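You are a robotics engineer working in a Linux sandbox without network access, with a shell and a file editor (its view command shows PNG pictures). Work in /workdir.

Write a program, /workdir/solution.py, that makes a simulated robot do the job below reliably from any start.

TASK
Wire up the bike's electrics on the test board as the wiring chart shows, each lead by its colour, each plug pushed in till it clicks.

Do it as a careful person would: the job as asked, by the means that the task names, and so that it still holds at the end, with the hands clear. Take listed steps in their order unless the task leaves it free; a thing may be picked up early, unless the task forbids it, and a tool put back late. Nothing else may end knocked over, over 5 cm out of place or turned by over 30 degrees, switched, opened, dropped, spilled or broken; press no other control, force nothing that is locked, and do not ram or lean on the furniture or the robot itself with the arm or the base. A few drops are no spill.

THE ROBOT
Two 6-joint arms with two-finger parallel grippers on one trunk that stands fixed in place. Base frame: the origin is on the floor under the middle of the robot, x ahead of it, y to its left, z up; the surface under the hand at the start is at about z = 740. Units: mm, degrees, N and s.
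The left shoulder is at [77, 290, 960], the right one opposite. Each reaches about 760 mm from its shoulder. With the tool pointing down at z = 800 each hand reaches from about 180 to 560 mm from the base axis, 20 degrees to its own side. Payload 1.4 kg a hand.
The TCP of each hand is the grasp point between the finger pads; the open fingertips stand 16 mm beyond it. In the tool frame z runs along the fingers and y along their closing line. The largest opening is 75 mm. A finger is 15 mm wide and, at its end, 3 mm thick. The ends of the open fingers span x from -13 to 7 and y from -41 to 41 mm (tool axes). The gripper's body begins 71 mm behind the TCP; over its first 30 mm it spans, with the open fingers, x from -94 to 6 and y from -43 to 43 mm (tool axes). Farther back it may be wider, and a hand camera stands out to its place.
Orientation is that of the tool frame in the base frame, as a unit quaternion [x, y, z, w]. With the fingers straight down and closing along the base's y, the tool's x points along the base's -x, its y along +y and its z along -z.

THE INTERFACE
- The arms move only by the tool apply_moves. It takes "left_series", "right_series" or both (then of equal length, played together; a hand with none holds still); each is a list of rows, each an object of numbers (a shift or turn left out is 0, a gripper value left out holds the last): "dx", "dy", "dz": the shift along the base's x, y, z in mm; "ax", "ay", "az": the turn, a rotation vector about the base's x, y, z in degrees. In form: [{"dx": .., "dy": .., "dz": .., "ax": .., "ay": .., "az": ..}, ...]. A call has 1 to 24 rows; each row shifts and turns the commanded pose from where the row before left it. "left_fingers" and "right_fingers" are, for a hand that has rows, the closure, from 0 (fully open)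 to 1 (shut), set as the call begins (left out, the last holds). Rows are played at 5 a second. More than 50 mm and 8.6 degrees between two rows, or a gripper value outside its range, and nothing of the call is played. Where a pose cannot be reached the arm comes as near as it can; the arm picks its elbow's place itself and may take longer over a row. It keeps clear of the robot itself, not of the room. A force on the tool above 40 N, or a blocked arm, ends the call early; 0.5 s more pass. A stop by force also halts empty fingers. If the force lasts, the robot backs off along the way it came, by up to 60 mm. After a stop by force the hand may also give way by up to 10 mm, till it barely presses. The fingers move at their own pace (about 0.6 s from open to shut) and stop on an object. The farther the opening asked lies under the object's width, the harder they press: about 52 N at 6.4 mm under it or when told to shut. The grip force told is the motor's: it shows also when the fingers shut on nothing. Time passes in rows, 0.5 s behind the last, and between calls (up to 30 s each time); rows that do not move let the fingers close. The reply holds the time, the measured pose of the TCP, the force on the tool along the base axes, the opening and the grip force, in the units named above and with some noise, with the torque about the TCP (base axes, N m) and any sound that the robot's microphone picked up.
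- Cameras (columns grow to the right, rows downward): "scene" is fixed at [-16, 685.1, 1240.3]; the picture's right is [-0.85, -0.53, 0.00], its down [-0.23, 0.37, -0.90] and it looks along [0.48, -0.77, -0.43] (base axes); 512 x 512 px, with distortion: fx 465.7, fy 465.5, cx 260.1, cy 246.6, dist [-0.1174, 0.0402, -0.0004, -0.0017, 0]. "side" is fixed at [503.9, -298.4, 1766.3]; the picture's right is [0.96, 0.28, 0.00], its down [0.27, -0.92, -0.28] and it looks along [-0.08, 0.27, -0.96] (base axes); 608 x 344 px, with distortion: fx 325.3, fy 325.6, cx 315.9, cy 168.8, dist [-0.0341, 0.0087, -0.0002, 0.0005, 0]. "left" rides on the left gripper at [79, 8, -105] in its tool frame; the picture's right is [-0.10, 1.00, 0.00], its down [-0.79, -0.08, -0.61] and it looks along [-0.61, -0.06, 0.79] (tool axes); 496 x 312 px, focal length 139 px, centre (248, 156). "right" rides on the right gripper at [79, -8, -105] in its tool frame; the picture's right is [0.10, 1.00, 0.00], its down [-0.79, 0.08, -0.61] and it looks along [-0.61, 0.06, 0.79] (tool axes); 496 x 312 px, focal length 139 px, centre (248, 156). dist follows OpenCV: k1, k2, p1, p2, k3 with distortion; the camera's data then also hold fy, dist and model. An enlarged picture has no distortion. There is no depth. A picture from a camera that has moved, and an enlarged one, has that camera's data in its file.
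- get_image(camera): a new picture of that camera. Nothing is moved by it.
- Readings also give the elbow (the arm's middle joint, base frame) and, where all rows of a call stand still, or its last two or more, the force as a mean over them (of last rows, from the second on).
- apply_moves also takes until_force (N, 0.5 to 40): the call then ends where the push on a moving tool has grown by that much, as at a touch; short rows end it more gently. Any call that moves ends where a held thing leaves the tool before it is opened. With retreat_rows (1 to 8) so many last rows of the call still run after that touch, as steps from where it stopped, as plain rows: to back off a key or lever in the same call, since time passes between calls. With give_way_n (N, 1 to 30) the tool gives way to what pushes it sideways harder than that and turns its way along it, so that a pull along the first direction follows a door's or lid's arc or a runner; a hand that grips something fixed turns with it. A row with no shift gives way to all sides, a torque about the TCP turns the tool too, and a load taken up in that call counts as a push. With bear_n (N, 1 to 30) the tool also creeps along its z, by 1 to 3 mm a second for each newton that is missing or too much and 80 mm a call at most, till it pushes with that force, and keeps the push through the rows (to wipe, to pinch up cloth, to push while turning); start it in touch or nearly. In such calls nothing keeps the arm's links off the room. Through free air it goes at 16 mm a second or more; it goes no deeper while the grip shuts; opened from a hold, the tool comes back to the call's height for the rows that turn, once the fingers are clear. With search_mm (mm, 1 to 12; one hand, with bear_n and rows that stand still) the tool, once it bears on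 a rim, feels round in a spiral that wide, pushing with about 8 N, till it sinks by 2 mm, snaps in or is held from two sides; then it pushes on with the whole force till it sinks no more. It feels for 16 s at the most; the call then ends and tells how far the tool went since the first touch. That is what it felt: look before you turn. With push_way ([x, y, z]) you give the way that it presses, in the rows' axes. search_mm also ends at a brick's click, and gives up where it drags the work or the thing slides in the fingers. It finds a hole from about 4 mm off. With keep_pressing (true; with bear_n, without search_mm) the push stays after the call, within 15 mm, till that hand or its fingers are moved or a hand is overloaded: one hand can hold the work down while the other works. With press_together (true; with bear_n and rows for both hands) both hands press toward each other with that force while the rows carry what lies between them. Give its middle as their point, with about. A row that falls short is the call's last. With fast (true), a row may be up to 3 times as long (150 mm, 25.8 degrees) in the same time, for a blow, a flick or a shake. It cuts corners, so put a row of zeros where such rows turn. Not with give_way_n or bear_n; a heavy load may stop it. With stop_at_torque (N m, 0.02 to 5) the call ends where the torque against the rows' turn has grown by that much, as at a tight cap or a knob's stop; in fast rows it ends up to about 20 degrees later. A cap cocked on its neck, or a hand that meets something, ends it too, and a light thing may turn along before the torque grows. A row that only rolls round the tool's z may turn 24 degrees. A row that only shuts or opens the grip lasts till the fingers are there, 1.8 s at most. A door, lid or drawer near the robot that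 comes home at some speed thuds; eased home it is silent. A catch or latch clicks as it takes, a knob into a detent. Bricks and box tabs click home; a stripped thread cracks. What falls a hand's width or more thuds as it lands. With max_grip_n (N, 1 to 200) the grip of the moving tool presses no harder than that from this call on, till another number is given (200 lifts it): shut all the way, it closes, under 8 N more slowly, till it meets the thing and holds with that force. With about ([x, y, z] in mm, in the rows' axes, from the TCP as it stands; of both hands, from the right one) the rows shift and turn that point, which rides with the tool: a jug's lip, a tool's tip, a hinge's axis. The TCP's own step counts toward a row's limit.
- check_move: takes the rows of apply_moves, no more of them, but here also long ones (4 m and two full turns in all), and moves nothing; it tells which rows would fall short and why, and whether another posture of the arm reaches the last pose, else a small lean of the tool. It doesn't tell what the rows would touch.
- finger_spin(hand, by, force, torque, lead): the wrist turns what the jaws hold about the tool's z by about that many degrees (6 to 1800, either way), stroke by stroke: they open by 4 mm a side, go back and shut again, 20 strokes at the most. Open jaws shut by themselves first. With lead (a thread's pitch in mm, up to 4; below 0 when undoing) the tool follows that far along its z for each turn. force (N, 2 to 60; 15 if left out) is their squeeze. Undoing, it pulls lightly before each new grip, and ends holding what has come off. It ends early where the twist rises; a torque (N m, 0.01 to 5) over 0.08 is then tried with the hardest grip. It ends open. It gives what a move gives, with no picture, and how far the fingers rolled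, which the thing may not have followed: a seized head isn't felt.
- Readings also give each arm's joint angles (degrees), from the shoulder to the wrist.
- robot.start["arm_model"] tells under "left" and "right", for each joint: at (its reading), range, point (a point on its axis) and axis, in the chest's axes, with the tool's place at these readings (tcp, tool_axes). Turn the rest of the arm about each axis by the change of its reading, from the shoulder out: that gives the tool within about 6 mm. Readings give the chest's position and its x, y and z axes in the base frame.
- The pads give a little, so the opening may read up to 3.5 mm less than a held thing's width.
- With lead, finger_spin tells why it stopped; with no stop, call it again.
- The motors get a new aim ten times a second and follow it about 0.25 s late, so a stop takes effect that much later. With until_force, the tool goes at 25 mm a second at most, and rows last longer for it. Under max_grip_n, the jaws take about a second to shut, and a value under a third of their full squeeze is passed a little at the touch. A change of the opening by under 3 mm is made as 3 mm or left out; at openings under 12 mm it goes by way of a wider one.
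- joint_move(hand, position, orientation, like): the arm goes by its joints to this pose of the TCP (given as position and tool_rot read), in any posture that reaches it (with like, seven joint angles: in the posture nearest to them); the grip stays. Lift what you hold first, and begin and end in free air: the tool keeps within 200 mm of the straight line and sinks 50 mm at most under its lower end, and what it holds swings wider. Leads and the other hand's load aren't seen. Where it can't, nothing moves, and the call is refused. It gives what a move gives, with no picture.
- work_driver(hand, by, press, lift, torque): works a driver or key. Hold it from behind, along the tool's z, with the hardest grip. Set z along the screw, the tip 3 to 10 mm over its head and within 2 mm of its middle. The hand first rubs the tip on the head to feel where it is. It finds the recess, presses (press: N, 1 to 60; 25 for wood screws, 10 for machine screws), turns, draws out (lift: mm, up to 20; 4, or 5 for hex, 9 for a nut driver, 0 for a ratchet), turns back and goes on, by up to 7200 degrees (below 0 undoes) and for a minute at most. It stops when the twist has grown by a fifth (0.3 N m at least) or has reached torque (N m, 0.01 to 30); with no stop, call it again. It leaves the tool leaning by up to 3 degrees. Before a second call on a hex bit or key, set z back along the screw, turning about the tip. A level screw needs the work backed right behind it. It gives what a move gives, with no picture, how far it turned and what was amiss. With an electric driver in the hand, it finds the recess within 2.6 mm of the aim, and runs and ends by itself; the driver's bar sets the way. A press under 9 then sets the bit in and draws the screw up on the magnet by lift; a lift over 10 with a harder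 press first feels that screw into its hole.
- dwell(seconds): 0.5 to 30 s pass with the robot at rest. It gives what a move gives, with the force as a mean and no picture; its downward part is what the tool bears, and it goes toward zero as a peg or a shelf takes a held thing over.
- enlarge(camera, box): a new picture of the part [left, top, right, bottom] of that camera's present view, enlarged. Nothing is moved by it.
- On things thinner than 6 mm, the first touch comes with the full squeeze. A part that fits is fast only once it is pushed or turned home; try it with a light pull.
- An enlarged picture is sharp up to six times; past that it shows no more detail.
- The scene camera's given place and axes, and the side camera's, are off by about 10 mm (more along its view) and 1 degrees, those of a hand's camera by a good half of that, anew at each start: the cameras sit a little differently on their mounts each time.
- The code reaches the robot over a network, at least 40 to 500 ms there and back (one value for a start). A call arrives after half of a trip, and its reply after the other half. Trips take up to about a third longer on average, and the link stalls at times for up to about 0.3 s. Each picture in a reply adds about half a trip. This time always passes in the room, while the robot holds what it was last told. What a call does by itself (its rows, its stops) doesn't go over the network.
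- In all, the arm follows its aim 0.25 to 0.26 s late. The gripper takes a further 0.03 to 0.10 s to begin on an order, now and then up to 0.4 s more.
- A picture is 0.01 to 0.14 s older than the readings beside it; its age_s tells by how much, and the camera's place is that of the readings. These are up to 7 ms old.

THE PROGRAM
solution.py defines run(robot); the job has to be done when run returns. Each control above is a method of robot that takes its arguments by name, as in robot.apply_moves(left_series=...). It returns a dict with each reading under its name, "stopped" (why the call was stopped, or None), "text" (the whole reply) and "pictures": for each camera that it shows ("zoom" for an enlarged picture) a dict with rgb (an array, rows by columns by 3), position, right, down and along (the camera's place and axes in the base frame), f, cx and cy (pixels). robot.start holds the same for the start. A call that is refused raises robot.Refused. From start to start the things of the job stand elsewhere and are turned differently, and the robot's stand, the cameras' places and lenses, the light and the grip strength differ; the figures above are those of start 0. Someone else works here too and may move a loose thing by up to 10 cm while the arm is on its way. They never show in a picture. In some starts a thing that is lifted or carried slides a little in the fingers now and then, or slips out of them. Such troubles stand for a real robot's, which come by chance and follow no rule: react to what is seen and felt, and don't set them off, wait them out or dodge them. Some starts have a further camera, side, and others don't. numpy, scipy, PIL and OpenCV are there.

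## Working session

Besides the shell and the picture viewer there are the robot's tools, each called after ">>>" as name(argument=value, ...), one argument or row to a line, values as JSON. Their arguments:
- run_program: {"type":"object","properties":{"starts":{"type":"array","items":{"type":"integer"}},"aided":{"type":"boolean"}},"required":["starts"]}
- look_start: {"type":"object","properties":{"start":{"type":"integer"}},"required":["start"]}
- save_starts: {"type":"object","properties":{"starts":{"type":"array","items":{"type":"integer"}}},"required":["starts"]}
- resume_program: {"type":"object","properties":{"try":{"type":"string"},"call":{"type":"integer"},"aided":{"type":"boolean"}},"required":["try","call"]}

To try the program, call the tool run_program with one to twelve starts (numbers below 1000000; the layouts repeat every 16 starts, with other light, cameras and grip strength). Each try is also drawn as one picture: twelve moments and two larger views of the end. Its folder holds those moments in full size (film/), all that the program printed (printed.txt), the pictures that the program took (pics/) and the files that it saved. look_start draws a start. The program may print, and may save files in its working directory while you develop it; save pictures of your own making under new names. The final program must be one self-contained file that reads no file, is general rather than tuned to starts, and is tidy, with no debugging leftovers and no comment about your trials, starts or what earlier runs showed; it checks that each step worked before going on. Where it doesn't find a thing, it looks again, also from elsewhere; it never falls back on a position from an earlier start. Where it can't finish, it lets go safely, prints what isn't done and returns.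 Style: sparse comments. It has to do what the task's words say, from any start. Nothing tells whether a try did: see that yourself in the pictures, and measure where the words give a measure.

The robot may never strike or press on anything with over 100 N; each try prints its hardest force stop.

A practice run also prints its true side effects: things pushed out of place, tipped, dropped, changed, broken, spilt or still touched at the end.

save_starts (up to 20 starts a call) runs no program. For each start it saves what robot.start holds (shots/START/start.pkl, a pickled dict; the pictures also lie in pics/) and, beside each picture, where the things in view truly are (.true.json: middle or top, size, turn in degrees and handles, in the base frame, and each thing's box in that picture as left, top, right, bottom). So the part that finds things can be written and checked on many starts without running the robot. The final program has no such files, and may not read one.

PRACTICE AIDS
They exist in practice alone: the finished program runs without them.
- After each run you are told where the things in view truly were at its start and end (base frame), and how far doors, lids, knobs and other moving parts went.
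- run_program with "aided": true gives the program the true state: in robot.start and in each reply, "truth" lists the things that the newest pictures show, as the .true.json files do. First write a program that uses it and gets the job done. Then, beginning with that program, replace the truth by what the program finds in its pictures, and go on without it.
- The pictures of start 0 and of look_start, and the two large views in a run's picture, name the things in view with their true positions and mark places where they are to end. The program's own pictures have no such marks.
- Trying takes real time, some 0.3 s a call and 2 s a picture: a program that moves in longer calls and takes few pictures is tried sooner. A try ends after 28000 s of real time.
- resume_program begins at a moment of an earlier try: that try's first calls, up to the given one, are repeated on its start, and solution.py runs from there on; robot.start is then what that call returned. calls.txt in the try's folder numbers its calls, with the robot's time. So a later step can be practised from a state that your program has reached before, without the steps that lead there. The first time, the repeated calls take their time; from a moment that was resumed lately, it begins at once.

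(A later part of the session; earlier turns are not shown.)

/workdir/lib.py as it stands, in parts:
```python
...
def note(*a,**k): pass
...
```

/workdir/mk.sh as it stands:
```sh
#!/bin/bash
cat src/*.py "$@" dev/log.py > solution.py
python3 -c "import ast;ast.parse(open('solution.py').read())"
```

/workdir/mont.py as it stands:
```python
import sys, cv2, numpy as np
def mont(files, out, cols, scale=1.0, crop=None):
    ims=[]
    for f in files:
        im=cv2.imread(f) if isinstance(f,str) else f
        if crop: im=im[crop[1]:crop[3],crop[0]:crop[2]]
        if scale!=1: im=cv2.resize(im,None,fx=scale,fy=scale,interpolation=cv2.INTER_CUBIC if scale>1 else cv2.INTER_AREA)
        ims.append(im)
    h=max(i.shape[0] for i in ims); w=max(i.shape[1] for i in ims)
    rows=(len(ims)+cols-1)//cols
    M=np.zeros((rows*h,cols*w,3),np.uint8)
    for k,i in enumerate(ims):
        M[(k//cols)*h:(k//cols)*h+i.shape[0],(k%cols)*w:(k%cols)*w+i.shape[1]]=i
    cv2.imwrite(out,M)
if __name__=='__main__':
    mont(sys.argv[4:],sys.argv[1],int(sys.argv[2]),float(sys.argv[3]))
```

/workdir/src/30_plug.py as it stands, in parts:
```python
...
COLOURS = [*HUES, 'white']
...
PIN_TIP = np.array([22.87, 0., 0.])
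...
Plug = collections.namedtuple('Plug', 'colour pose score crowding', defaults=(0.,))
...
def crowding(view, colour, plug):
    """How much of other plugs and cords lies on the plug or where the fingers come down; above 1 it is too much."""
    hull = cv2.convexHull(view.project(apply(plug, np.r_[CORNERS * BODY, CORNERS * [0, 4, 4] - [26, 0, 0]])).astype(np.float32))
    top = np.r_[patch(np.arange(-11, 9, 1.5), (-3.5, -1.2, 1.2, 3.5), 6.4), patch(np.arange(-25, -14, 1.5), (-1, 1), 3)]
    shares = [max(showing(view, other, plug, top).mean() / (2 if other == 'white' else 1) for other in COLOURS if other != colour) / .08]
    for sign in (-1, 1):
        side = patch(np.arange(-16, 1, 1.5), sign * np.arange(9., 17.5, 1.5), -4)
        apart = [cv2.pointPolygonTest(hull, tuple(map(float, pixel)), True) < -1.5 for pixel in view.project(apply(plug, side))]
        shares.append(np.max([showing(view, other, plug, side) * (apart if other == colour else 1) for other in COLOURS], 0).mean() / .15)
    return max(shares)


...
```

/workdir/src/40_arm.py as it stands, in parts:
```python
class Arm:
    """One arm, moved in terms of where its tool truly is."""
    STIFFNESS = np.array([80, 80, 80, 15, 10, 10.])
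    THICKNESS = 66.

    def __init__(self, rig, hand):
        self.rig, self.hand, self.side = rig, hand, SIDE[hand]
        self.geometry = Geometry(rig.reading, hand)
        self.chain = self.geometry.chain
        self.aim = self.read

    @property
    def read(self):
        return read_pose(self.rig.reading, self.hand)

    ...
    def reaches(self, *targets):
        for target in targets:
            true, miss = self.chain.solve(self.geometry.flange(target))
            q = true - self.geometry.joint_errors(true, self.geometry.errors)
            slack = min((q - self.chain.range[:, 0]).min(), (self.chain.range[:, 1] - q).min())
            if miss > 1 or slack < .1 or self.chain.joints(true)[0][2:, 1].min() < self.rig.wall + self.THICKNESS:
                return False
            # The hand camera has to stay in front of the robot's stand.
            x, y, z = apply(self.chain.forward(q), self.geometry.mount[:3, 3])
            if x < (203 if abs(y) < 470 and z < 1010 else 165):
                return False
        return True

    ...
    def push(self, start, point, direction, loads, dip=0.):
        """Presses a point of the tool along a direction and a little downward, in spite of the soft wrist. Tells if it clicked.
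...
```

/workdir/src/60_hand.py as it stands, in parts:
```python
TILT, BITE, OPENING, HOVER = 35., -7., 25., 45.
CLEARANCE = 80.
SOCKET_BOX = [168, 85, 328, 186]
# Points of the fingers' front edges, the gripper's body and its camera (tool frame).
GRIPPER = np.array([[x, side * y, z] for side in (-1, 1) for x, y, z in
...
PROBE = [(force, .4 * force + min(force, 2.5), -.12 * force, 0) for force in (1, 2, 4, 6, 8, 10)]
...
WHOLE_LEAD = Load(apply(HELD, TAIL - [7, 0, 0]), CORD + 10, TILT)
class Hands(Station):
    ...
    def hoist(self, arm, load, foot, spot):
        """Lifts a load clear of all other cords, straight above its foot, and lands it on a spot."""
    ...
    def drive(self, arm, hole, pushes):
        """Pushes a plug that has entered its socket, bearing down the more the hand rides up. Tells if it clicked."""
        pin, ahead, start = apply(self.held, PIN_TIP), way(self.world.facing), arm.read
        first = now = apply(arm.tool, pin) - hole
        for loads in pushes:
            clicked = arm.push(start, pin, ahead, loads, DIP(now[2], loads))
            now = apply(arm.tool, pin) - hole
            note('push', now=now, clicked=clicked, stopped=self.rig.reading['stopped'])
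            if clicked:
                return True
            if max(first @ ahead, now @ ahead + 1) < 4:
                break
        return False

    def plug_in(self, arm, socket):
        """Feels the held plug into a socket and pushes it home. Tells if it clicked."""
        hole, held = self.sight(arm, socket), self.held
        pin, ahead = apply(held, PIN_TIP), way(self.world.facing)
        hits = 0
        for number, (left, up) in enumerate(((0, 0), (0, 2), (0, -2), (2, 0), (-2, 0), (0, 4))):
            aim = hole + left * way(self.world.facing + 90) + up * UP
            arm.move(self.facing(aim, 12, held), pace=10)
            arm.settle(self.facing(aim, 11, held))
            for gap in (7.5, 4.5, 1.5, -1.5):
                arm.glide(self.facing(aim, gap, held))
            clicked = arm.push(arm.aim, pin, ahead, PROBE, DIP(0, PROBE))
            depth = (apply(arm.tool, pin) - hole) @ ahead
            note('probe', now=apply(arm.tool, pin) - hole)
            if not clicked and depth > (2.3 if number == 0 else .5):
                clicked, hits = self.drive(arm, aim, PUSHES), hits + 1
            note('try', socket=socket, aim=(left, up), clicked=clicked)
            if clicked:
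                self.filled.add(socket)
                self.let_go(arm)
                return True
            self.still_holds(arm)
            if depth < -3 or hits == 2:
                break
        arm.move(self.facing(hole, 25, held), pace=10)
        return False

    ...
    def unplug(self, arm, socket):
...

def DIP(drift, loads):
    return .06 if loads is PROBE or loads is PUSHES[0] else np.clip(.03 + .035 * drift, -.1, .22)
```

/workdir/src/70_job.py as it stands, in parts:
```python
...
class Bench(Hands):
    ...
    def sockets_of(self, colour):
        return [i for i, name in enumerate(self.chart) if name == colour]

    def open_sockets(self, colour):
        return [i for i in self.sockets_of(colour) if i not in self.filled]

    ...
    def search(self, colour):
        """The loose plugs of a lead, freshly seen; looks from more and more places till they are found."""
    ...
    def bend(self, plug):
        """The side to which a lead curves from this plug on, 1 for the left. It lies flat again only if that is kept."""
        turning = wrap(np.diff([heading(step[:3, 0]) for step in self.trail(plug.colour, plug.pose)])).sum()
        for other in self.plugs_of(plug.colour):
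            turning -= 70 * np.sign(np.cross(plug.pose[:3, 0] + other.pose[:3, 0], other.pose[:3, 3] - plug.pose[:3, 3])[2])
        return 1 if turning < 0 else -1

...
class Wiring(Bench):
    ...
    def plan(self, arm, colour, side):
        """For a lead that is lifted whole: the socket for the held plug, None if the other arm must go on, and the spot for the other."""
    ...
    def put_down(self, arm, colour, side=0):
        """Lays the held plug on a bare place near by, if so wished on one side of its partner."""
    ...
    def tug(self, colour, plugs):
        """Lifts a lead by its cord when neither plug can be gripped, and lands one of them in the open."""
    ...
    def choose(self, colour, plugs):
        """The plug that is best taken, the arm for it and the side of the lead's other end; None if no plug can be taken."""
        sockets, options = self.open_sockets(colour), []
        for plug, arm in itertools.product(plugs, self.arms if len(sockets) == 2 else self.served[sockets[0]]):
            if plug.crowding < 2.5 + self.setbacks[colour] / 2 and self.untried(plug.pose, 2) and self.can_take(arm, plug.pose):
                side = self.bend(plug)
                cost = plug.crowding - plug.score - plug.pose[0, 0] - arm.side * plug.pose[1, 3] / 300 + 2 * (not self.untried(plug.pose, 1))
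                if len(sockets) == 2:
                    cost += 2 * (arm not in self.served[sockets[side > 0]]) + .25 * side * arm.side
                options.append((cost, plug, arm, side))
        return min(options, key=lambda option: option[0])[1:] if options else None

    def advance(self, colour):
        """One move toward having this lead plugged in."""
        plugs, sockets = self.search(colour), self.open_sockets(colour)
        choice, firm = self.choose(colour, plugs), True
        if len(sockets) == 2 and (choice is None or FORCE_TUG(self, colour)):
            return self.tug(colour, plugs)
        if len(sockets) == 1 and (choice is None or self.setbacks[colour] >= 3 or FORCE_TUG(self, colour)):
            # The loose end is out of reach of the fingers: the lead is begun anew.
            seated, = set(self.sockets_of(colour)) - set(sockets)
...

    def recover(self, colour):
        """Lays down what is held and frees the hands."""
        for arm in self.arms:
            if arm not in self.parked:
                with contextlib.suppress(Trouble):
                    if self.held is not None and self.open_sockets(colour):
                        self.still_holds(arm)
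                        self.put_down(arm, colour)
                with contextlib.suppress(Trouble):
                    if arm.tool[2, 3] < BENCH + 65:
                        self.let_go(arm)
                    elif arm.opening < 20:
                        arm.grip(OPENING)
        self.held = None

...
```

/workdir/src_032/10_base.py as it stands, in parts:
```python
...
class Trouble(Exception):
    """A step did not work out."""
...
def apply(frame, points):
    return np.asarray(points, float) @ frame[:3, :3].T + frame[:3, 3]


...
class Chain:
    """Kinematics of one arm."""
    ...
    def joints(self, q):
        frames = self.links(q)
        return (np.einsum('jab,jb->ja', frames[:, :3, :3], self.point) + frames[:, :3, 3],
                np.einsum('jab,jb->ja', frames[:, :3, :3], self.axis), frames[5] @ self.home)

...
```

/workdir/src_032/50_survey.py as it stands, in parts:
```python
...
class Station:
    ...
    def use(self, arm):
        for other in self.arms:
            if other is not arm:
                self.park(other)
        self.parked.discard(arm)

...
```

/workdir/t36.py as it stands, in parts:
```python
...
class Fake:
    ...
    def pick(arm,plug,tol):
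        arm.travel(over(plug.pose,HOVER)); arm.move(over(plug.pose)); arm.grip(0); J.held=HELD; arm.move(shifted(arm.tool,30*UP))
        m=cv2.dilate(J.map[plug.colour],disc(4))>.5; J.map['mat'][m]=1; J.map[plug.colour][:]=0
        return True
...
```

```bash
cd /workdir && cat > t70.py <<'EOF'
import pickle,glob,sys
from lib import *
# elbow y (min) against wall for all calls
for pre in sys.argv[1:]:
  for d in sorted(glob.glob(f'runs/{pre}_start*')):
    L=pickle.load(open(d+'/log.pkl','rb')); n=0; st=L[0][2]; ch=Chain(st,'right'); rows=[]
    holes=None
    for e in L[1:]:
        if e[0]=='note': continue
        n+=1
        r=e[2]
        if 'right_joint angles' in r:
            P=ch.joints(np.radians(r['right_joint angles'])[Chain.JOINTS])[0]
            rows.append((P[2:,1].min(),n,P[2:,1].argmin()+2,np.round(r['right_elbow']),P[2].round(),P[3].round(),'leant' in r['text']))
    rows.sort(key=lambda r:r[0])
    lay=int(d.split('start')[1])%16
    print(d[5:],lay,[(round(r[0]),r[1],int(r[2]),r[6]) for r in rows[:4]],[ (r[1],r[3],r[4],r[5]) for r in rows if r[6]])
EOF
python3 t70.py 034 032; cat t36.py | head -60; grep -n "def " lib.py
```

```text
034_start0 0 [(-421, 212, 4, False), (-421, 213, 4, False), (-421, 214, 4, False), (-421, 215, 4, False)] []
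034_start1 1 [(-415, 22, 4, False), (-415, 20, 4, False), (-414, 13, 4, False), (-414, 14, 4, False)] []
034_start2 2 [(-391, 50, 2, True), (-383, 224, 2, False), (-365, 48, 2, False), (-364, 1, 2, False)] [(50, array([ -34., -391., 1177.]), array([ -34., -391., 1177.]), array([ 147., -216., 1190.])), (51, array([ 134., -269., 1217.]), array([ 134., -269., 1217.]), array([ 299., -201., 1038.]))]
034_start3 3 [(-415, 36, 4, False), (-414, 38, 4, False), (-414, 35, 4, False), (-412, 14, 4, False)] []
034_start4 4 [(-419, 103, 4, False), (-419, 104, 4, False), (-419, 105, 4, False), (-419, 107, 4, False)] []
034_start5 5 [(-373, 48, 2, False), (-368, 263, 2, False), (-366, 1, 2, False), (-362, 215, 2, False)] []
032_start16 0 [(-436, 275, 4, False), (-435, 234, 4, False), (-435, 285, 4, False), (-435, 272, 4, False)] []
032_start17 1 [(-476, 55, 4, False), (-476, 56, 4, False), (-475, 59, 4, False), (-475, 54, 4, False)] []
032_start18 2 [(-390, 112, 2, False), (-371, 740, 4, False), (-371, 739, 4, False), (-371, 741, 4, False)] []
032_start19 3 [(-437, 497, 4, False), (-437, 500, 4, False), (-436, 496, 4, False), (-435, 498, 4, False)] []
032_start20 4 [(-530, 252, 4, False), (-529, 258, 4, False), (-529, 251, 4, False), (-529, 255, 4, False)] []
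032_start21 5 [(-373, 132, 4, False), (-373, 135, 4, False), (-373, 143, 4, False), (-372, 131, 4, False)] []
032_start22 6 [(-476, 91, 4, False), (-476, 84, 4, False), (-475, 80, 4, False), (-475, 81, 4, False)] []
032_start23 7 [(-478, 650, 4, False), (-477, 640, 4, False), (-477, 637, 4, False), (-477, 649, 4, False)] []
032_start24 8 [(-385, 52, 2, False), (-384, 579, 4, False), (-382, 400, 4, False), (-382, 578, 4, False)] []
032_start25 9 [(-475, 158, 4, False), (-474, 148, 4, False), (-474, 191, 4, False), (-474, 163, 4, False)] []
import lib,sys,time
from lib import *
lib.FORCE_TUG=lambda j,c: False
class Fake:
    class Refused(Exception): pass
    def __init__(s,st):
        s.start=st; s.r=dict(st); s.ch={h:Chain(st,h) for h in HANDS}; s.p={h:read_pose(st,h) for h in HANDS}; s.rows=0; s.calls=0; s.minwall=1e9
    def apply_moves(s,**kw):
        r={k:v for k,v in s.r.items() if 'out of' not in k}; r['stopped']=None; s.calls+=1
        for h in HANDS:
            rows=kw.get(h+'_series')
            if not rows: continue
            assert len(rows)<=24; s.rows+=len(rows)
            q=np.radians(r[h+'_joint angles'])[Chain.JOINTS]
            for row in rows:
                st=np.array([row[k] for k in('dx','dy','dz','ax','ay','az')]); assert np.linalg.norm(st[:3])<50 and np.linalg.norm(st[3:])<8.6
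                s.p[h]=displaced(s.p[h],st); q,m=s.ch[h].solve(s.p[h],q)
                s.minwall=min(s.minwall,s.ch[h].joints(q)[0][2:,1].min())
                if m>2: r[h+' hand out of reach']=1; print('   OUT',h,s.p[h][:3,3].round(),np.degrees(q).round()); s.p[h]=s.ch[h].forward(q); break
            r[h+'_position']=s.p[h][:3,3]; r[h+'_tool_rot']=Rotation.from_matrix(s.p[h][:3,:3]).as_quat(); r[h+'_joint angles']=np.insert(np.degrees(q),2,0)
            if h+'_fingers' in kw: r[h+'_grip_width']=max(75*(1-kw[h+'_fingers']),12)
        s.r=r; return r
out=[]
def nt(kind,**d):
    if kind=='plan': out.append(f"{d['colour'][0]}{d['hand'][0].upper()}{d['socket']}")
    if kind=='trouble': out.append('['+d['text']+']')
    if kind=='spot': out.append('%.0f'%d['cost'])
    if kind=='tug': out.append('tug%d'%d['length'])
lib.note=nt
for s in map(int,sys.argv[1:]):
    W,V=pickle.load(open(f'surv/w{s}.pkl','rb')); st=pickle.load(open(f'surv/{s}.pkl','rb'))[0][2]
    F=Fake(st); J=Wiring(F); J.world=W; out.clear(); t0=time.time()
    for a,g in zip(J.arms,W.geometries): a.geometry=g
    J.rig.wall=W.sockets()[-1,1]-85
    chart='white purple purple orange white red orange yellow red blue yellow green blue green'.split()
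    J.survey=lambda: chart; J.chart=chart
    for v in V:
        if v.tag=='top':
            maps,seen=bench_map(v,W,2.); seen&=np.abs(MAP_POINTS[...,1]-apply(inverse(W.frame()),v.camera[:3,3])[1])<300
            for n in maps: J.map[n][seen]=maps[n][seen]
            J.loose+=[p for p in find_plugs(v,W,COLOURS) if p.score>.55 and all(distance(p.pose,o.pose)>25 for o in J.loose)]
    def scan(y,back=150.,height=190.,arm=None):
        arm=arm or J.side_arm(y); J.use(arm); y=np.clip(y,W.sockets()[-1,1]+50,W.sockets()[0,1]+20)
        arm.travel(arm.within_reach(tool([W.board[0]-back,y,BENCH+height],0,5)),opening=75); J.looked=arm.tool[1,3]
        J.loose=[p._replace(score=.9) for p in J.loose]
    J.scan=scan
    def pick(arm,plug,tol):
        arm.travel(over(plug.pose,HOVER)); arm.move(over(plug.pose)); arm.grip(0); J.held=HELD; arm.move(shifted(arm.tool,30*UP))
        m=cv2.dilate(J.map[plug.colour],disc(4))>.5; J.map['mat'][m]=1; J.map[plug.colour][:]=0
        return True
    J.pick=pick
    def pinch(arm,colour,cord,tilt):
        arm.travel(over(cord,HOVER,0,tilt)); arm.move(over(cord,0,0,tilt)); arm.move(shifted(arm.tool,25*UP)); J.loose=[p for p in J.loose if p.colour!=colour or distance(p.pose,cord)>120]
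    J.pinch=pinch
    def plug_in(arm,k):
        h=W.sockets()[k]; arm.travel(shifted(J.facing(h,60,HELD),25*UP)); arm.move(J.facing(h,-10,HELD)); J.filled.add(k); J.let_go(arm); return True
    J.plug_in=plug_in; J.check=lambda:set()
    J.work()
    print(s,' '.join(out)[:300],'open',J.open_colours(),'wall %.0f'%(F.minwall-J.rig.wall),'cpu %.0f'%(time.time()-t0))
6:def load_survey(s):
14:def calib_survey(s):
28:def up(v): return np.ascontiguousarray(v[::-1,::-1,::-1])
29:def quick_survey(s):
41:def truth(s):
47:def draw_plug(im,v,plug,k=1,col=(0,255,255)):
55:    def __init__(s,d,stop=None):
60:    def __getattr__(s,name):
61:        def call(**kw):
71:def note(*a,**k): pass
73:def load_views(d):
```

```bash
cd /workdir && cat > t71.py <<'EOF'
import pickle,glob,sys
from lib import *
def calls(d):
    L=pickle.load(open(d+'/log.pkl','rb')); return L[0][2],[None]+[e for e in L[1:] if e[0]!='note']
for d,ns in (('runs/034_start2',(48,49,50,51,224)),('runs/032_start18',(112,)),('runs/032_start24',(52,))):
    st,C=calls(d); ch=Chain(st,'right')
    for n in ns:
        r=C[n][2]
        if 'right_joint angles' not in r: continue
        P=ch.joints(np.radians(r['right_joint angles'])[Chain.JOINTS])[0]
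        print(d[5:],n,np.round(r['right_joint angles']),'elb',P[2].round(),'wr',P[3].round(),P[4].round(),'tcp',np.round(r['right_position']),[l for l in r['text'].split('\n') if 'leant' in l])
EOF
python3 t71.py; cat runs/034_start2/printed.txt | head; ls runs/034_start2
```

```text
034_start2 48 [ 35. -30.   0. 117.   5.  92.   0.] elb [ -32. -365. 1188.] wr [ 164. -226. 1263.] [ 225. -183. 1301.] tcp [ 362.  -91. 1214.] []
034_start2 49 [ 31. -23.   0. 113.   1.  91.   0.] elb [ -10. -343. 1203.] wr [ 199. -216. 1264.] [ 263. -177. 1302.] tcp [ 404.  -93. 1215.] []
034_start2 50 [ 44. -35.   0. 136.  21.  92.   1.] elb [ -34. -391. 1177.] wr [ 147. -216. 1190.] [ 207. -158. 1184.] tcp [ 279.  -94. 1024.] ['the right forearm leant on something, up to 24 N']
034_start2 51 [ 22.  13.   0. 136.   8.  97.  20.] elb [ 134. -269. 1217.] wr [ 299. -201. 1038.] [ 359. -176.  986.] tcp [ 355. -185.  801.] ['the right forearm leant on something, up to 24 N']
034_start2 224 [ 39. -35.   0. 140.   9.  92.   1.] elb [ -41. -383. 1177.] wr [ 154. -223. 1172.] [ 219. -170. 1178.] tcp [ 312.  -98. 1036.] []
032_start18 112 [ 47. -33.   0. 133.   8.  91.   1.] elb [ -25. -390. 1181.] wr [ 148. -207. 1197.] [ 204. -146. 1211.] tcp [ 297.  -54. 1078.] []
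032_start24 52 [ 47. -31.   0. 133.   6.  87.   4.] elb [ -19. -385. 1186.] wr [ 153. -201. 1195.] [ 209. -140. 1210.] tcp [ 292.  -36. 1081.] []
calls.txt
film
film.png
log.pkl
pics
printed.txt
solution.py
```

```bash
cd /workdir && python3 - <<'EOF'
import re
def sub(f,a,b):
    s=open(f).read(); assert s.count(a)==1,(f,a,s.count(a)); open(f,'w').write(s.replace(a,b))
sub('src/40_arm.py',"    THICKNESS = 66.\n","    # Room that the elbow and the wrist joints need beside the wall.\n    ROOM = np.array([88, 66, 66, 66.])\n")
sub('src/40_arm.py',"self.chain.joints(true)[0][2:, 1].min() < self.rig.wall + self.THICKNESS:","(self.chain.joints(true)[0][2:, 1] - self.ROOM).min() < self.rig.wall:")
sub('src/30_plug.py',"for other in COLOURS], 0).mean() / .15)","for other in COLOURS], 0).mean() / .36)")
s=open('src/70_job.py').read()
a=s.index("    def advance(self, colour):"); b=s.index("    def recover(self, colour):")
s=s[:a]+'''    def restart(self, colour):
        """Unplugs a lead whose loose end cannot be got at, so that it can be lifted whole again."""
        socket, = self.filled.intersection(self.sockets_of(colour))
        self.restarts[colour] += 1
        self.setbacks[colour] = 0
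        note('unplug', colour=colour, socket=socket)
        self.unplug(self.served[socket][0], socket)
        self.put_down(self.served[socket][0], colour)

    def advance(self, colour):
        """One move toward having this lead plugged in."""
        plugs, sockets = self.search(colour), self.open_sockets(colour)
        choice = self.choose(colour, plugs)
        if len(sockets) == 1 and (choice is None or self.setbacks[colour] >= 3):
            return self.restart(colour)
        if choice is None:
            return self.tug(colour, plugs)
        plug, arm, side = choice
        self.use(arm)
        socket, spot = self.plan(arm, colour, side) if len(sockets) == 2 else (sockets[0], None)
        note('take', colour=colour, hand=arm.hand, plug=plug.pose, socket=socket)
        self.missed.append(plug.pose)
        firm = self.pick(arm, plug, 1.2 + self.setbacks[colour])
        self.missed.pop()
        self.loose = [other for other in self.loose if other.colour != colour]
        if spot is not None:
            foot = next((other for other in plugs if other is not plug), plug)
            self.loose.append(Plug(colour, spot, .5))
            self.hoist(arm, WHOLE_LEAD, apply(foot.pose, PIN_TIP / 2), spot)
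        if socket is None or not firm:
            self.put_down(arm, colour, -side * (spot is not None))
        if socket is not None:
            if not firm or not self.plug_in(arm, socket):
                raise Trouble(f'the {colour} plug did not go in')
            self.setbacks[colour] = 0

'''+s[b:]
s=s.replace("                side = self.bend(plug)\n","                side = self.bend(plug) * (-1) ** (self.restarts[colour] // 2)\n")
open('src/70_job.py','w').write(s)
s=open('src/60_hand.py').read()
s=s[:s.index("\n\ndef DIP(")]+"\n" if not s[:s.index("\n\ndef DIP(")].endswith("\n") else s[:s.index("\n\ndef DIP(")]
s=s.replace('''        first = now = apply(arm.tool, pin) - hole
        for loads in pushes:
            clicked = arm.push(start, pin, ahead, loads, DIP(now[2], loads))
''','''        first, dip = apply(arm.tool, pin) - hole, DIP
        for loads in pushes:
            clicked = arm.push(start, pin, ahead, loads, dip)
''').replace('''                break
        return False

    def plug_in''','''                break
            dip = np.clip(.03 + .035 * now[2], -.1, .22)
        return False

    def plug_in''').replace("PROBE, DIP(0, PROBE))","PROBE, DIP)").replace("CLEARANCE = 80.\n","CLEARANCE = 80.\nDIP = .06\n")
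open('src/60_hand.py','w').write(s)
EOF
tail -5 src/60_hand.py; grep -n "DIP\|FORCE_TUG" src/*.py; (python3 t36.py 0 1 2 3 4 5 6 7 > /tmp/a.txt & python3 t36.py 8 9 10 11 12 13 14 15 > /tmp/b.txt; wait; cat /tmp/a.txt /tmp/b.txt)
```

```text
            self.rig.popped = True
            self.let_go(arm)
            raise Trouble(f'the {self.chart[socket]} plug did not come out')
        self.rig.popped = popped
        self.filled.discard(socket)
src/60_hand.py:5:DIP = .06
src/60_hand.py:225:        first, dip = apply(arm.tool, pin) - hole, DIP
src/60_hand.py:248:            clicked = arm.push(arm.aim, pin, ahead, PROBE, DIP)
0 131 pL1 127 bR12 3 gR13 4 rR8 126 yL7 36 oL6 3 wL0 open [] wall 77 cpu 3
1 23 gR13 50 rR8 56 yR10 66 wL0 10 oL3 4 pRNone 45 4 pL1 4 bR12 open [] wall 78 cpu 3
2 8 yL7 8 pL1 50 bR12 84 gR13 74 oL3 32 wL0 2 rR8 open [] wall 86 cpu 3
3 140 rR8 35 yLNone 123 30 yR10 121 pRNone 128 80 pL1 31 bR9 4 gR13 5 oL3 51 wL0 open [] wall 80 cpu 3
4 81 yR10 173 pR2 93 bR12 38 gR11 95 oL3 2 wR4 3 rR8 open [] wall 65 cpu 3
5 36 yL7 152 pRNone 74 243 pL1 3 bR12 10 gR13 53 oL3 30 wL0 4 rR8 open [] wall 79 cpu 4
6 83 pRNone 81 115 pL1 16 bR12 4 gR13 40 rR8 16 yR10 97 oL3 4 wL0 open [] wall 65 cpu 4
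7 74 rR8 74 yR10 79 wL0 8 pRNone 95 16 pL1 4 bR9 3 gR13 19 oL3 open [] wall 73 cpu 3
8 201 rR8 99 yL7 67 wL0 8 pL1 4 bR12 3 gR13 4 oL3 open [] wall 77 cpu 3
9 216 yR10 28 wL0 97 pRNone 280 130 pL1 4 bR12 4 gR13 3 rR8 4 oL3 open [] wall 66 cpu 4
10 134 rR8 41 yL7 120 pRNone 54 133 pL1 76 bR9 56 gR13 3 oL3 19 wL0 open [] wall 78 cpu 3
11 4 rR8 3 yR10 12 wR4 55 pR2 4 bR12 3 gR13 8 oL3 open [] wall 74 cpu 3
12 179 gR13 32 rR8 3 yR10 3 wL0 45 oL3 51 pRNone 47 60 pL1 8 bR12 open [] wall 78 cpu 3
13 6 yR10 67 pRNone 152 57 pL1 7 bR9 3 gR13 53 oL3 3 wL0 4 rR8 open [] wall 64 cpu 3
14 45 rR8 65 yR10 104 wL0 51 pRNone 137 46 pL1 4 bR9 3 gR13 7 oL3 open [] wall 67 cpu 3
15 160 rR8 40 yL7 42 pRNone 143 8 pL1 5 bR12 84 gR13 24 oL3 4 wL0 open [] wall 82 cpu 3
```

```bash
cd /workdir && ./mk.sh
```

```text
(no output)
```

>>> run_program(
  starts=[26,27,28,29,30,31,32,33,34,35,36,37],
  aided=true,
)

```text
start 26: the program ran to its end; ended at 784 s after 504 calls; force stops 1, the hardest at 40 N; side effects: none; picture: runs/036_start26/film.png
truly, at the start (base frame, mm): white lead middle [340.0, 152.0, 742.0]; white plug middle [451.0, 173.0, 746.0], turned -91.0 degrees; white plug middle [450.0, 125.0, 746.0], turned -92.0 degrees; purple lead middle [245.0, -276.0, 742.0]; purple plug middle [344.0, -222.0, 746.0], turned -74.0 degrees; purple plug middle [358.0, -268.0, 746.0], turned -74.0 degrees; orange lead middle [297.0, 385.0, 742.0]; orange plug middle [409.0, 388.0, 746.0], turned -101.0 degrees; orange plug middle [401.0, 340.0, 746.0], turned -101.0 degrees; red lead middle [280.0, -112.0, 742.0]; red plug middle [389.0, -80.0, 746.0], turned -86.0 degrees; red plug middle [392.0, -128.0, 746.0], turned -86.0 degrees; yellow lead middle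 [324.0, 301.0, 742.0]; yellow plug middle [434.0, 274.0, 746.0], turned -116.0 degrees; yellow plug middle [413.0, 231.0, 746.0], turned -116.0 degrees; blue lead middle [309.0, -352.0, 742.0]
truly, at the end (base frame, mm): white lead middle [388.0, 254.0, 763.0]; white plug middle [479.0, 378.0, 778.0], turned -89.0 degrees; white plug middle [479.0, 134.0, 777.0], turned -90.0 degrees; purple lead middle [371.0, 250.0, 757.0]; purple plug middle [479.0, 287.0, 777.0], turned -90.0 degrees; purple plug middle [479.0, 220.0, 778.0], turned -90.0 degrees; orange lead middle [375.0, 104.0, 759.0]; orange plug middle [479.0, 177.0, 779.0], turned -90.0 degrees; orange plug middle [479.0, 30.0, 778.0], turned -90.0 degrees; red lead middle [375.0, -2.0, 758.0]; red plug middle [479.0, 73.0, 778.0], turned -90.0 degrees; red plug middle [479.0, -78.0, 778.0], turned -90.0 degrees; yellow lead middle [375.0, -111.0, 758.0]; yellow plug middle [479.0, -35.0, 778.0], turned -90.0 degrees; yellow plug middle [479.0, -184.0, 778.0], turned -89.0 degrees; blue lead middle [374.0, -216.0, 758.0]
All leads are plugged in.

start 27: the program ran to its end; ended at 873 s after 500 calls; force stops 0; side effects: none; picture: runs/036_start27/film.png
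truly, at the start (base frame, mm): white lead middle [385.0, 16.0, 742.0]; white plug middle [498.0, 23.0, 746.0], turned -99.0 degrees; white plug middle [491.0, -25.0, 746.0], turned -99.0 degrees; purple lead middle [263.0, -410.0, 742.0]; purple plug middle [339.0, -324.0, 746.0], turned -53.0 degrees; purple plug middle [364.0, -363.0, 746.0], turned -55.0 degrees; orange lead middle [385.0, 294.0, 742.0]; orange plug middle [500.0, 282.0, 746.0], turned -115.0 degrees; orange plug middle [479.0, 238.0, 746.0], turned -115.0 degrees; red lead middle [383.0, -229.0, 742.0]; red plug middle [494.0, -205.0, 746.0], turned -90.0 degrees; red plug middle [493.0, -253.0, 746.0], turned -90.0 degrees; yellow lead middle [393.0, 124.0, 742.0]; yellow plug middle [504.0, 148.0, 746.0], turned -90.0 degrees; yellow plug middle [504.0, 100.0, 746.0], turned -90.0 degrees; blue lead middle [338.0, -464.0, 744.0]
truly, at the end (base frame, mm): white lead middle [439.0, 105.0, 757.0]; white plug middle [529.0, 228.0, 778.0], turned -90.0 degrees; white plug middle [529.0, -16.0, 778.0], turned -90.0 degrees; purple lead middle [421.0, 103.0, 757.0]; purple plug middle [529.0, 137.0, 777.0], turned -90.0 degrees; purple plug middle [529.0, 70.0, 778.0], turned -90.0 degrees; orange lead middle [425.0, -52.0, 758.0]; orange plug middle [529.0, 27.0, 777.0], turned -90.0 degrees; orange plug middle [529.0, -120.0, 778.0], turned -90.0 degrees; red lead middle [425.0, -154.0, 757.0]; red plug middle [529.0, -77.0, 778.0], turned -90.0 degrees; red plug middle [529.0, -228.0, 778.0], turned -90.0 degrees; yellow lead middle [425.0, -261.0, 758.0]; yellow plug middle [529.0, -185.0, 778.0], turned -90.0 degrees; yellow plug middle [529.0, -334.0, 778.0], turned -90.0 degrees; blue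 lead middle [439.0, -368.0, 760.0]
All leads are plugged in.

start 28: the program ran to its end; ended at 1010 s after 653 calls; force stops 0; side effects: none; picture: runs/036_start28/film.png
truly, at the start (base frame, mm): white lead middle [363.0, 73.0, 743.0]; white plug middle [468.0, 45.0, 746.0], turned -121.0 degrees; white plug middle [452.0, -2.0, 746.0], turned -117.0 degrees; purple lead middle [290.0, -343.0, 742.0]; purple plug middle [386.0, -283.0, 746.0], turned -70.0 degrees; purple plug middle [402.0, -329.0, 746.0], turned -70.0 degrees; orange lead middle [323.0, 235.0, 742.0]; orange plug middle [421.0, 292.0, 746.0], turned -72.0 degrees; orange plug middle [436.0, 246.0, 746.0], turned -72.0 degrees; red lead middle [357.0, -206.0, 742.0]; red plug middle [470.0, -213.0, 746.0], turned -106.0 degrees; red plug middle [457.0, -259.0, 746.0], turned -106.0 degrees; yellow lead middle [328.0, 93.0, 744.0]; yellow plug middle [432.0, 136.0, 747.0], turned -82.0 degrees; yellow plug middle [441.0, 86.0, 747.0], turned -81.0 degrees; blue lead middle [382.0, -436.0, 742.0]
truly, at the end (base frame, mm): white lead middle [440.0, 156.0, 762.0]; white plug middle [529.0, 34.0, 778.0], turned 90.0 degrees; white plug middle [529.0, 278.0, 779.0], turned 90.0 degrees; purple lead middle [421.0, 157.0, 758.0]; purple plug middle [529.0, 188.0, 778.0], turned -90.0 degrees; purple plug middle [529.0, 120.0, 778.0], turned -90.0 degrees; orange lead middle [425.0, 5.0, 759.0]; orange plug middle [529.0, 77.0, 778.0], turned -90.0 degrees; orange plug middle [529.0, -70.0, 778.0], turned -89.0 degrees; red lead middle [425.0, -104.0, 757.0]; red plug middle [529.0, -27.0, 778.0], turned -90.0 degrees; red plug middle [529.0, -178.0, 779.0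], turned -90.0 degrees; yellow lead middle [425.0, -210.0, 758.0]; yellow plug middle [529.0, -135.0, 778.0], turned -90.0 degrees; yellow plug middle [529.0, -283.0, 778.0], turned -90.0 degrees; blue lead middle [424.0, -317.0, 758.0]
All leads are plugged in.

start 29: the program ran to its end; ended at 1034 s after 718 calls; force stops 0; side effects: none; picture: runs/036_start29/film.png
truly, at the start (base frame, mm): white lead middle [341.0, 23.0, 742.0]; white plug middle [451.0, 33.0, 746.0], turned -97.0 degrees; white plug middle [452.0, -9.0, 746.0], turned -94.0 degrees; purple lead middle [280.0, -234.0, 742.0]; purple plug middle [388.0, -267.0, 746.0], turned -119.0 degrees; purple plug middle [365.0, -309.0, 746.0], turned -119.0 degrees; orange lead middle [350.0, 254.0, 742.0]; orange plug middle [453.0, 298.0, 746.0], turned -79.0 degrees; orange plug middle [463.0, 251.0, 746.0], turned -79.0 degrees; red lead middle [279.0, -124.0, 743.0]; red plug middle [394.0, -104.0, 746.0], turned -93.0 degrees; red plug middle [384.0, -149.0, 746.0], turned -85.0 degrees; yellow lead middle [347.0, 75.0, 744.0]; yellow plug middle [451.0, 120.0, 746.0], turned -74.0 degrees; yellow plug middle [457.0, 80.0, 746.0], turned -75.0 degrees; blue lead middle [303.0, -470.0, 742.0]
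truly, at the end (base frame, mm): white lead middle [439.0, 156.0, 759.0]; white plug middle [529.0, 278.0, 779.0], turned -90.0 degrees; white plug middle [529.0, 34.0, 778.0], turned -91.0 degrees; purple lead middle [427.0, 179.0, 762.0]; purple plug middle [529.0, 188.0, 778.0], turned -90.0 degrees; purple plug middle [529.0, 120.0, 777.0], turned -15.0 degrees; orange lead middle [425.0, 5.0, 759.0]; orange plug middle [529.0, 77.0, 778.0], turned -90.0 degrees; orange plug middle [529.0, -69.0, 778.0], turned -93.0 degrees; red lead middle [425.0, -102.0, 758.0]; red plug middle [529.0, -27.0, 778.0], turned -91.0 degrees; red plug middle [529.0, -178.0, 778.0], turned -90.0 degrees; yellow lead middle [425.0, -210.0, 757.0]; yellow plug middle [529.0, -135.0, 779.0], turned -90.0 degrees; yellow plug middle [529.0, -283.0, 778.0], turned -91.0 degrees; blue lead middle [425.0, -318.0, 759.0]
All leads are plugged in.

start 30: the program ran to its end; ended at 778 s after 527 calls; force stops 0; side effects: none; picture: runs/036_start30/film.png
truly, at the start (base frame, mm): white lead middle [320.0, 93.0, 743.0]; white plug middle [429.0, 66.0, 746.0], turned -109.0 degrees; white plug middle [410.0, 24.0, 746.0], turned -116.0 degrees; purple lead middle [327.0, -388.0, 744.0]; purple plug middle [426.0, -330.0, 746.0], turned -71.0 degrees; purple plug middle [438.0, -377.0, 746.0], turned -75.0 degrees; orange lead middle [363.0, 201.0, 742.0]; orange plug middle [462.0, 257.0, 746.0], turned -73.0 degrees; orange plug middle [476.0, 211.0, 746.0], turned -73.0 degrees; red lead middle [293.0, -147.0, 742.0]; red plug middle [406.0, -160.0, 746.0], turned -109.0 degrees; red plug middle [390.0, -205.0, 746.0], turned -109.0 degrees; yellow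 lead middle [360.0, 130.0, 743.0]; yellow plug middle [471.0, 152.0, 746.0], turned -91.0 degrees; yellow plug middle [469.0, 102.0, 746.0], turned -92.0 degrees; blue lead middle [307.0, -455.0, 743.0]
truly, at the end (base frame, mm): white lead middle [440.0, 159.0, 758.0]; white plug middle [529.0, 278.0, 778.0], turned -10.0 degrees; white plug middle [529.0, 35.0, 778.0], turned -91.0 degrees; purple lead middle [421.0, 156.0, 760.0]; purple plug middle [529.0, 188.0, 778.0], turned -90.0 degrees; purple plug middle [529.0, 120.0, 779.0], turned -90.0 degrees; orange lead middle [431.0, -2.0, 767.0]; orange plug middle [529.0, -70.0, 777.0], turned -171.0 degrees; orange plug middle [529.0, 77.0, 777.0], turned -90.0 degrees; red lead middle [425.0, -102.0, 756.0]; red plug middle [529.0, -27.0, 779.0], turned -90.0 degrees; red plug middle [529.0, -178.0, 777.0], turned -90.0 degrees; yellow lead middle [425.0, -210.0, 758.0]; yellow plug middle [529.0, -135.0, 778.0], turned -90.0 degrees; yellow plug middle [529.0, -283.0, 778.0], turned -90.0 degrees; blue lead middle [425.0, -317.0, 762.0]
All leads are plugged in.

start 31: the program ran to its end; ended at 1108 s after 614 calls; force stops 1, the hardest at 40 N; side effects: none; picture: runs/036_start31/film.png
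truly, at the start (base frame, mm): white lead middle [322.0, 72.0, 742.0]; white plug middle [431.0, 100.0, 746.0], turned -88.0 degrees; white plug middle [433.0, 52.0, 746.0], turned -88.0 degrees; purple lead middle [300.0, -290.0, 742.0]; purple plug middle [412.0, -272.0, 746.0], turned -93.0 degrees; purple plug middle [409.0, -320.0, 746.0], turned -93.0 degrees; orange lead middle [327.0, 376.0, 742.0]; orange plug middle [437.0, 351.0, 746.0], turned -115.0 degrees; orange plug middle [417.0, 307.0, 746.0], turned -115.0 degrees; red lead middle [270.0, -112.0, 742.0]; red plug middle [382.0, -126.0, 746.0], turned -110.0 degrees; red plug middle [366.0, -171.0, 746.0], turned -110.0 degrees; yellow lead middle [309.0, 160.0, 742.0]; yellow plug middle [408.0, 216.0, 746.0], turned -73.0 degrees; yellow plug middle [422.0, 170.0, 746.0], turned -73.0 degrees; blue lead middle [282.0, -377.0, 742.0]
truly, at the end (base frame, mm): white lead middle [390.0, 205.0, 758.0]; white plug middle [479.0, 328.0, 777.0], turned -90.0 degrees; white plug middle [479.0, 83.0, 778.0], turned -88.0 degrees; purple lead middle [380.0, 178.0, 781.0]; purple plug middle [478.0, 236.0, 778.0], turned -87.0 degrees; purple plug middle [479.0, 170.0, 778.0], turned -90.0 degrees; orange lead middle [375.0, 55.0, 760.0]; orange plug middle [479.0, 127.0, 778.0], turned -90.0 degrees; orange plug middle [479.0, -19.0, 778.0], turned -92.0 degrees; red lead middle [381.0, -61.0, 766.0]; red plug middle [479.0, -128.0, 777.0], turned -173.0 degrees; red plug middle [479.0, 23.0, 778.0], turned -89.0 degrees; yellow lead middle [375.0, -161.0, 758.0]; yellow plug middle [479.0, -85.0, 778.0], turned -91.0 degrees; yellow plug middle [479.0, -234.0, 778.0], turned -90.0 degrees; blue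 lead middle [374.0, -266.0, 759.0]
All leads are plugged in.

start 32: the program ran to its end; ended at 1117 s after 624 calls; force stops 2, the hardest at 40 N; side effects: none; picture: runs/036_start32/film.png
truly, at the start (base frame, mm): white lead middle [337.0, 112.0, 742.0]; white plug middle [452.0, 122.0, 746.0], turned -103.0 degrees; white plug middle [441.0, 75.0, 746.0], turned -103.0 degrees; purple lead middle [289.0, -199.0, 742.0]; purple plug middle [393.0, -244.0, 746.0], turned -128.0 degrees; purple plug middle [363.0, -283.0, 746.0], turned -120.0 degrees; orange lead middle [279.0, 268.0, 743.0]; orange plug middle [389.0, 295.0, 746.0], turned -87.0 degrees; orange plug middle [384.0, 278.0, 746.0], turned -71.0 degrees; red lead middle [257.0, -178.0, 744.0]; red plug middle [359.0, -145.0, 746.0], turned -92.0 degrees; red plug middle [374.0, -199.0, 747.0], turned -90.0 degrees; yellow lead middle [266.0, 199.0, 742.0]; yellow plug middle [378.0, 189.0, 746.0], turned -104.0 degrees; yellow plug middle [364.0, 143.0, 746.0], turned -109.0 degrees; blue lead middle [333.0, -325.0, 742.0]
truly, at the end (base frame, mm): white lead middle [388.0, 203.0, 763.0]; white plug middle [479.0, 328.0, 778.0], turned -90.0 degrees; white plug middle [479.0, 84.0, 778.0], turned -90.0 degrees; purple lead middle [371.0, 206.0, 757.0]; purple plug middle [479.0, 238.0, 778.0], turned -90.0 degrees; purple plug middle [479.0, 170.0, 777.0], turned -89.0 degrees; orange lead middle [375.0, 53.0, 757.0]; orange plug middle [478.0, 127.0, 779.0], turned -90.0 degrees; orange plug middle [479.0, -20.0, 778.0], turned -90.0 degrees; red lead middle [375.0, -52.0, 757.0]; red plug middle [479.0, 23.0, 778.0], turned -90.0 degrees; red plug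 middle [479.0, -128.0, 777.0], turned -90.0 degrees; yellow lead middle [375.0, -158.0, 758.0]; yellow plug middle [479.0, -85.0, 777.0], turned -89.0 degrees; yellow plug middle [479.0, -234.0, 778.0], turned -90.0 degrees; blue lead middle [376.0, -276.0, 758.0]
All leads are plugged in.

start 33: the program ran to its end; ended at 1032 s after 521 calls; force stops 0; side effects: none; picture: runs/036_start33/film.png
truly, at the start (base frame, mm): white lead middle [330.0, 78.0, 742.0]; white plug middle [443.0, 66.0, 746.0], turned -108.0 degrees; white plug middle [428.0, 20.0, 746.0], turned -108.0 degrees; purple lead middle [253.0, -332.0, 741.0]; purple plug middle [360.0, -289.0, 746.0], turned -78.0 degrees; purple plug middle [362.0, -333.0, 747.0], turned -75.0 degrees; orange lead middle [347.0, 297.0, 742.0]; orange plug middle [460.0, 296.0, 746.0], turned -103.0 degrees; orange plug middle [449.0, 249.0, 746.0], turned -103.0 degrees; red lead middle [285.0, -168.0, 743.0]; red plug middle [381.0, -159.0, 747.0], turned -111.0 degrees; red plug middle [406.0, -205.0, 746.0], turned -95.0 degrees; yellow lead middle [336.0, 180.0, 742.0]; yellow plug middle [447.0, 201.0, 746.0], turned -91.0 degrees; yellow plug middle [446.0, 153.0, 746.0], turned -91.0 degrees; blue lead middle [337.0, -384.0, 743.0]
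truly, at the end (base frame, mm): white lead middle [439.0, 157.0, 758.0]; white plug middle [529.0, 278.0, 778.0], turned -90.0 degrees; white plug middle [529.0, 34.0, 778.0], turned -91.0 degrees; purple lead middle [421.0, 151.0, 759.0]; purple plug middle [529.0, 188.0, 779.0], turned -90.0 degrees; purple plug middle [529.0, 120.0, 778.0], turned -90.0 degrees; orange lead middle [425.0, 4.0, 760.0]; orange plug middle [529.0, 77.0, 778.0], turned -90.0 degrees; orange plug middle [529.0, -70.0, 778.0], turned -91.0 degrees; red lead middle [425.0, -104.0, 760.0]; red plug middle [529.0, -178.0, 778.0], turned 90.0 degrees; red plug middle [529.0, -27.0, 777.0], turned 90.0 degrees; yellow lead middle [425.0, -209.0, 759.0]; yellow plug middle [529.0, -135.0, 778.0], turned -90.0 degrees; yellow plug middle [529.0, -283.0, 778.0], turned -90.0 degrees; blue lead middle [428.0, -314.0, 762.0]
All leads are plugged in.

start 34: the program ran to its end; ended at 805 s after 540 calls; force stops 2, the hardest at 40 N; side effects: none; picture: runs/036_start34/film.png
truly, at the start (base frame, mm): white lead middle [311.0, 81.0, 742.0]; white plug middle [419.0, 112.0, 746.0], turned -86.0 degrees; white plug middle [423.0, 65.0, 746.0], turned -86.0 degrees; purple lead middle [275.0, -198.0, 742.0]; purple plug middle [387.0, -187.0, 746.0], turned -97.0 degrees; purple plug middle [382.0, -235.0, 746.0], turned -97.0 degrees; orange lead middle [321.0, 379.0, 742.0]; orange plug middle [430.0, 407.0, 746.0], turned -88.0 degrees; orange plug middle [432.0, 359.0, 746.0], turned -88.0 degrees; red lead middle [335.0, -38.0, 743.0]; red plug middle [448.0, -53.0, 746.0], turned -104.0 degrees; red plug middle [431.0, -97.0, 746.0], turned -110.0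 degrees; yellow lead middle [336.0, 229.0, 742.0]; yellow plug middle [438.0, 279.0, 746.0], turned -76.0 degrees; yellow plug middle [449.0, 232.0, 746.0], turned -76.0 degrees; blue lead middle [304.0, -281.0, 742.0]
truly, at the end (base frame, mm): white lead middle [388.0, 256.0, 763.0]; white plug middle [479.0, 378.0, 778.0], turned -89.0 degrees; white plug middle [479.0, 134.0, 777.0], turned -89.0 degrees; purple lead middle [372.0, 255.0, 757.0]; purple plug middle [479.0, 288.0, 778.0], turned -90.0 degrees; purple plug middle [479.0, 220.0, 778.0], turned -90.0 degrees; orange lead middle [375.0, 103.0, 757.0]; orange plug middle [479.0, 177.0, 778.0], turned -90.0 degrees; orange plug middle [479.0, 30.0, 778.0], turned -89.0 degrees; red lead middle [375.0, -5.0, 759.0]; red plug middle [479.0, 73.0, 778.0], turned -90.0 degrees; red plug middle [479.0, -78.0, 778.0], turned -90.0 degrees; yellow lead middle [375.0, -108.0, 758.0]; yellow plug middle [479.0, -35.0, 778.0], turned -90.0 degrees; yellow plug middle [479.0, -183.0, 778.0], turned -90.0 degrees; blue lead middle [374.0, -215.0, 758.0]
All leads are plugged in.

start 35: the program ran to its end; ended at 805 s after 488 calls; force stops 0; side effects: none; picture: runs/036_start35/film.png
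truly, at the start (base frame, mm): white lead middle [333.0, 119.0, 742.0]; white plug middle [447.0, 116.0, 746.0], turned -104.0 degrees; white plug middle [435.0, 70.0, 746.0], turned -104.0 degrees; purple lead middle [289.0, -325.0, 743.0]; purple plug middle [368.0, -244.0, 746.0], turned -57.0 degrees; purple plug middle [395.0, -284.0, 747.0], turned -57.0 degrees; orange lead middle [372.0, 310.0, 742.0]; orange plug middle [483.0, 342.0, 746.0], turned -86.0 degrees; orange plug middle [481.0, 293.0, 746.0], turned -84.0 degrees; red lead middle [327.0, -129.0, 742.0]; red plug middle [440.0, -131.0, 746.0], turned -103.0 degrees; red plug middle [430.0, -178.0, 746.0], turned -103.0 degrees; yellow lead middle [320.0, 233.0, 742.0]; yellow plug middle [425.0, 220.0, 746.0], turned -110.0 degrees; yellow plug middle [423.0, 178.0, 746.0], turned -115.0 degrees; blue lead middle [370.0, -375.0, 742.0]
truly, at the end (base frame, mm): white lead middle [438.0, 205.0, 765.0]; white plug middle [529.0, 328.0, 779.0], turned -90.0 degrees; white plug middle [529.0, 84.0, 778.0], turned -90.0 degrees; purple lead middle [422.0, 198.0, 759.0]; purple plug middle [529.0, 238.0, 778.0], turned -90.0 degrees; purple plug middle [529.0, 170.0, 778.0], turned -90.0 degrees; orange lead middle [425.0, 54.0, 758.0]; orange plug middle [529.0, 127.0, 778.0], turned -90.0 degrees; orange plug middle [529.0, -20.0, 777.0], turned -90.0 degrees; red lead middle [425.0, -52.0, 757.0]; red plug middle [529.0, 23.0, 777.0], turned -90.0 degrees; red plug middle [529.0, -128.0, 778.0], turned -90.0 degrees; yellow lead middle [425.0, -160.0, 758.0]; yellow plug middle [529.0, -85.0, 778.0], turned -90.0 degrees; yellow plug middle [529.0, -234.0, 778.0], turned -90.0 degrees;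 blue lead middle [424.0, -265.0, 759.0]
All leads are plugged in.

start 36: the program ran to its end; ended at 802 s after 491 calls; force stops 0; side effects: none; picture: runs/036_start36/film.png
truly, at the start (base frame, mm): white lead middle [296.0, -27.0, 742.0]; white plug middle [402.0, 15.0, 746.0], turned -81.0 degrees; white plug middle [409.0, -32.0, 746.0], turned -81.0 degrees; purple lead middle [257.0, -362.0, 742.0]; purple plug middle [368.0, -340.0, 746.0], turned -91.0 degrees; purple plug middle [367.0, -388.0, 746.0], turned -91.0 degrees; orange lead middle [265.0, 209.0, 742.0]; orange plug middle [377.0, 221.0, 746.0], turned -96.0 degrees; orange plug middle [372.0, 173.0, 746.0], turned -96.0 degrees; red lead middle [316.0, -214.0, 742.0]; red plug middle [429.0, -217.0, 746.0], turned -103.0 degrees; red plug middle [418.0, -263.0, 746.0], turned -103.0 degrees; yellow lead middle [280.0, 129.0, 742.0]; yellow plug middle [393.0, 128.0, 746.0], turned -103.0 degrees; yellow plug middle [382.0, 81.0, 746.0], turned -103.0 degrees; blue lead middle [312.0, -480.0, 742.0]
truly, at the end (base frame, mm): white lead middle [388.0, 105.0, 763.0]; white plug middle [479.0, 228.0, 777.0], turned -90.0 degrees; white plug middle [479.0, -16.0, 778.0], turned -90.0 degrees; purple lead middle [371.0, 103.0, 758.0]; purple plug middle [479.0, 138.0, 778.0], turned -90.0 degrees; purple plug middle [479.0, 70.0, 778.0], turned -89.0 degrees; orange lead middle [375.0, -47.0, 757.0]; orange plug middle [479.0, 27.0, 778.0], turned -90.0 degrees; orange plug middle [479.0, -120.0, 778.0], turned -90.0 degrees; red lead middle [375.0, -154.0, 759.0]; red plug middle [479.0, -77.0, 778.0], turned -90.0 degrees; red plug middle [479.0, -228.0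, 778.0], turned -90.0 degrees; yellow lead middle [375.0, -260.0, 758.0]; yellow plug middle [479.0, -185.0, 778.0], turned -89.0 degrees; yellow plug middle [479.0, -333.0, 778.0], turned -90.0 degrees; blue lead middle [374.0, -366.0, 758.0]
All leads are plugged in.

start 37: the program ran to its end; ended at 811 s after 581 calls; force stops 0; side effects: none; picture: runs/036_start37/film.png
truly, at the start (base frame, mm): white lead middle [336.0, 169.0, 742.0]; white plug middle [449.0, 155.0, 746.0], turned -110.0 degrees; white plug middle [432.0, 110.0, 746.0], turned -110.0 degrees; purple lead middle [395.0, -161.0, 742.0]; purple plug middle [498.0, -206.0, 746.0], turned -125.0 degrees; purple plug middle [470.0, -245.0, 746.0], turned -125.0 degrees; orange lead middle [384.0, 396.0, 742.0]; orange plug middle [497.0, 385.0, 746.0], turned -108.0 degrees; orange plug middle [482.0, 339.0, 746.0], turned -108.0 degrees; red lead middle [252.0, -29.0, 741.0]; red plug middle [364.0, -45.0, 746.0], turned -110.0 degrees; red plug middle [348.0, -90.0, 746.0], turned -110.0 degrees; yellow lead middle [336.0, 240.0, 742.0]; yellow plug middle [448.0, 258.0, 746.0], turned -93.0 degrees; yellow plug middle [446.0, 210.0, 746.0], turned -93.0 degrees; blue lead middle [349.0, -338.0, 742.0]
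truly, at the end (base frame, mm): white lead middle [438.0, 254.0, 763.0]; white plug middle [529.0, 378.0, 778.0], turned -91.0 degrees; white plug middle [529.0, 134.0, 777.0], turned -90.0 degrees; purple lead middle [421.0, 253.0, 757.0]; purple plug middle [529.0, 287.0, 778.0], turned -90.0 degrees; purple plug middle [529.0, 220.0, 777.0], turned -90.0 degrees; orange lead middle [425.0, 105.0, 759.0]; orange plug middle [529.0, 177.0, 779.0], turned -90.0 degrees; orange plug middle [529.0, 30.0, 778.0], turned -91.0 degrees; red lead middle [425.0, -3.0, 757.0]; red plug middle [529.0, 73.0, 778.0], turned -90.0 degrees; red plug middle [529.0, -78.0, 778.0], turned -90.0 degrees; yellow lead middle [425.0, -109.0, 758.0]; yellow plug middle [529.0, -36.0, 777.0], turned -88.0 degrees; yellow plug middle [529.0, -183.0, 778.0], turned -90.0 degrees; blue lead middle [424.0, -217.0, 756.0]
All leads are plugged in.
```

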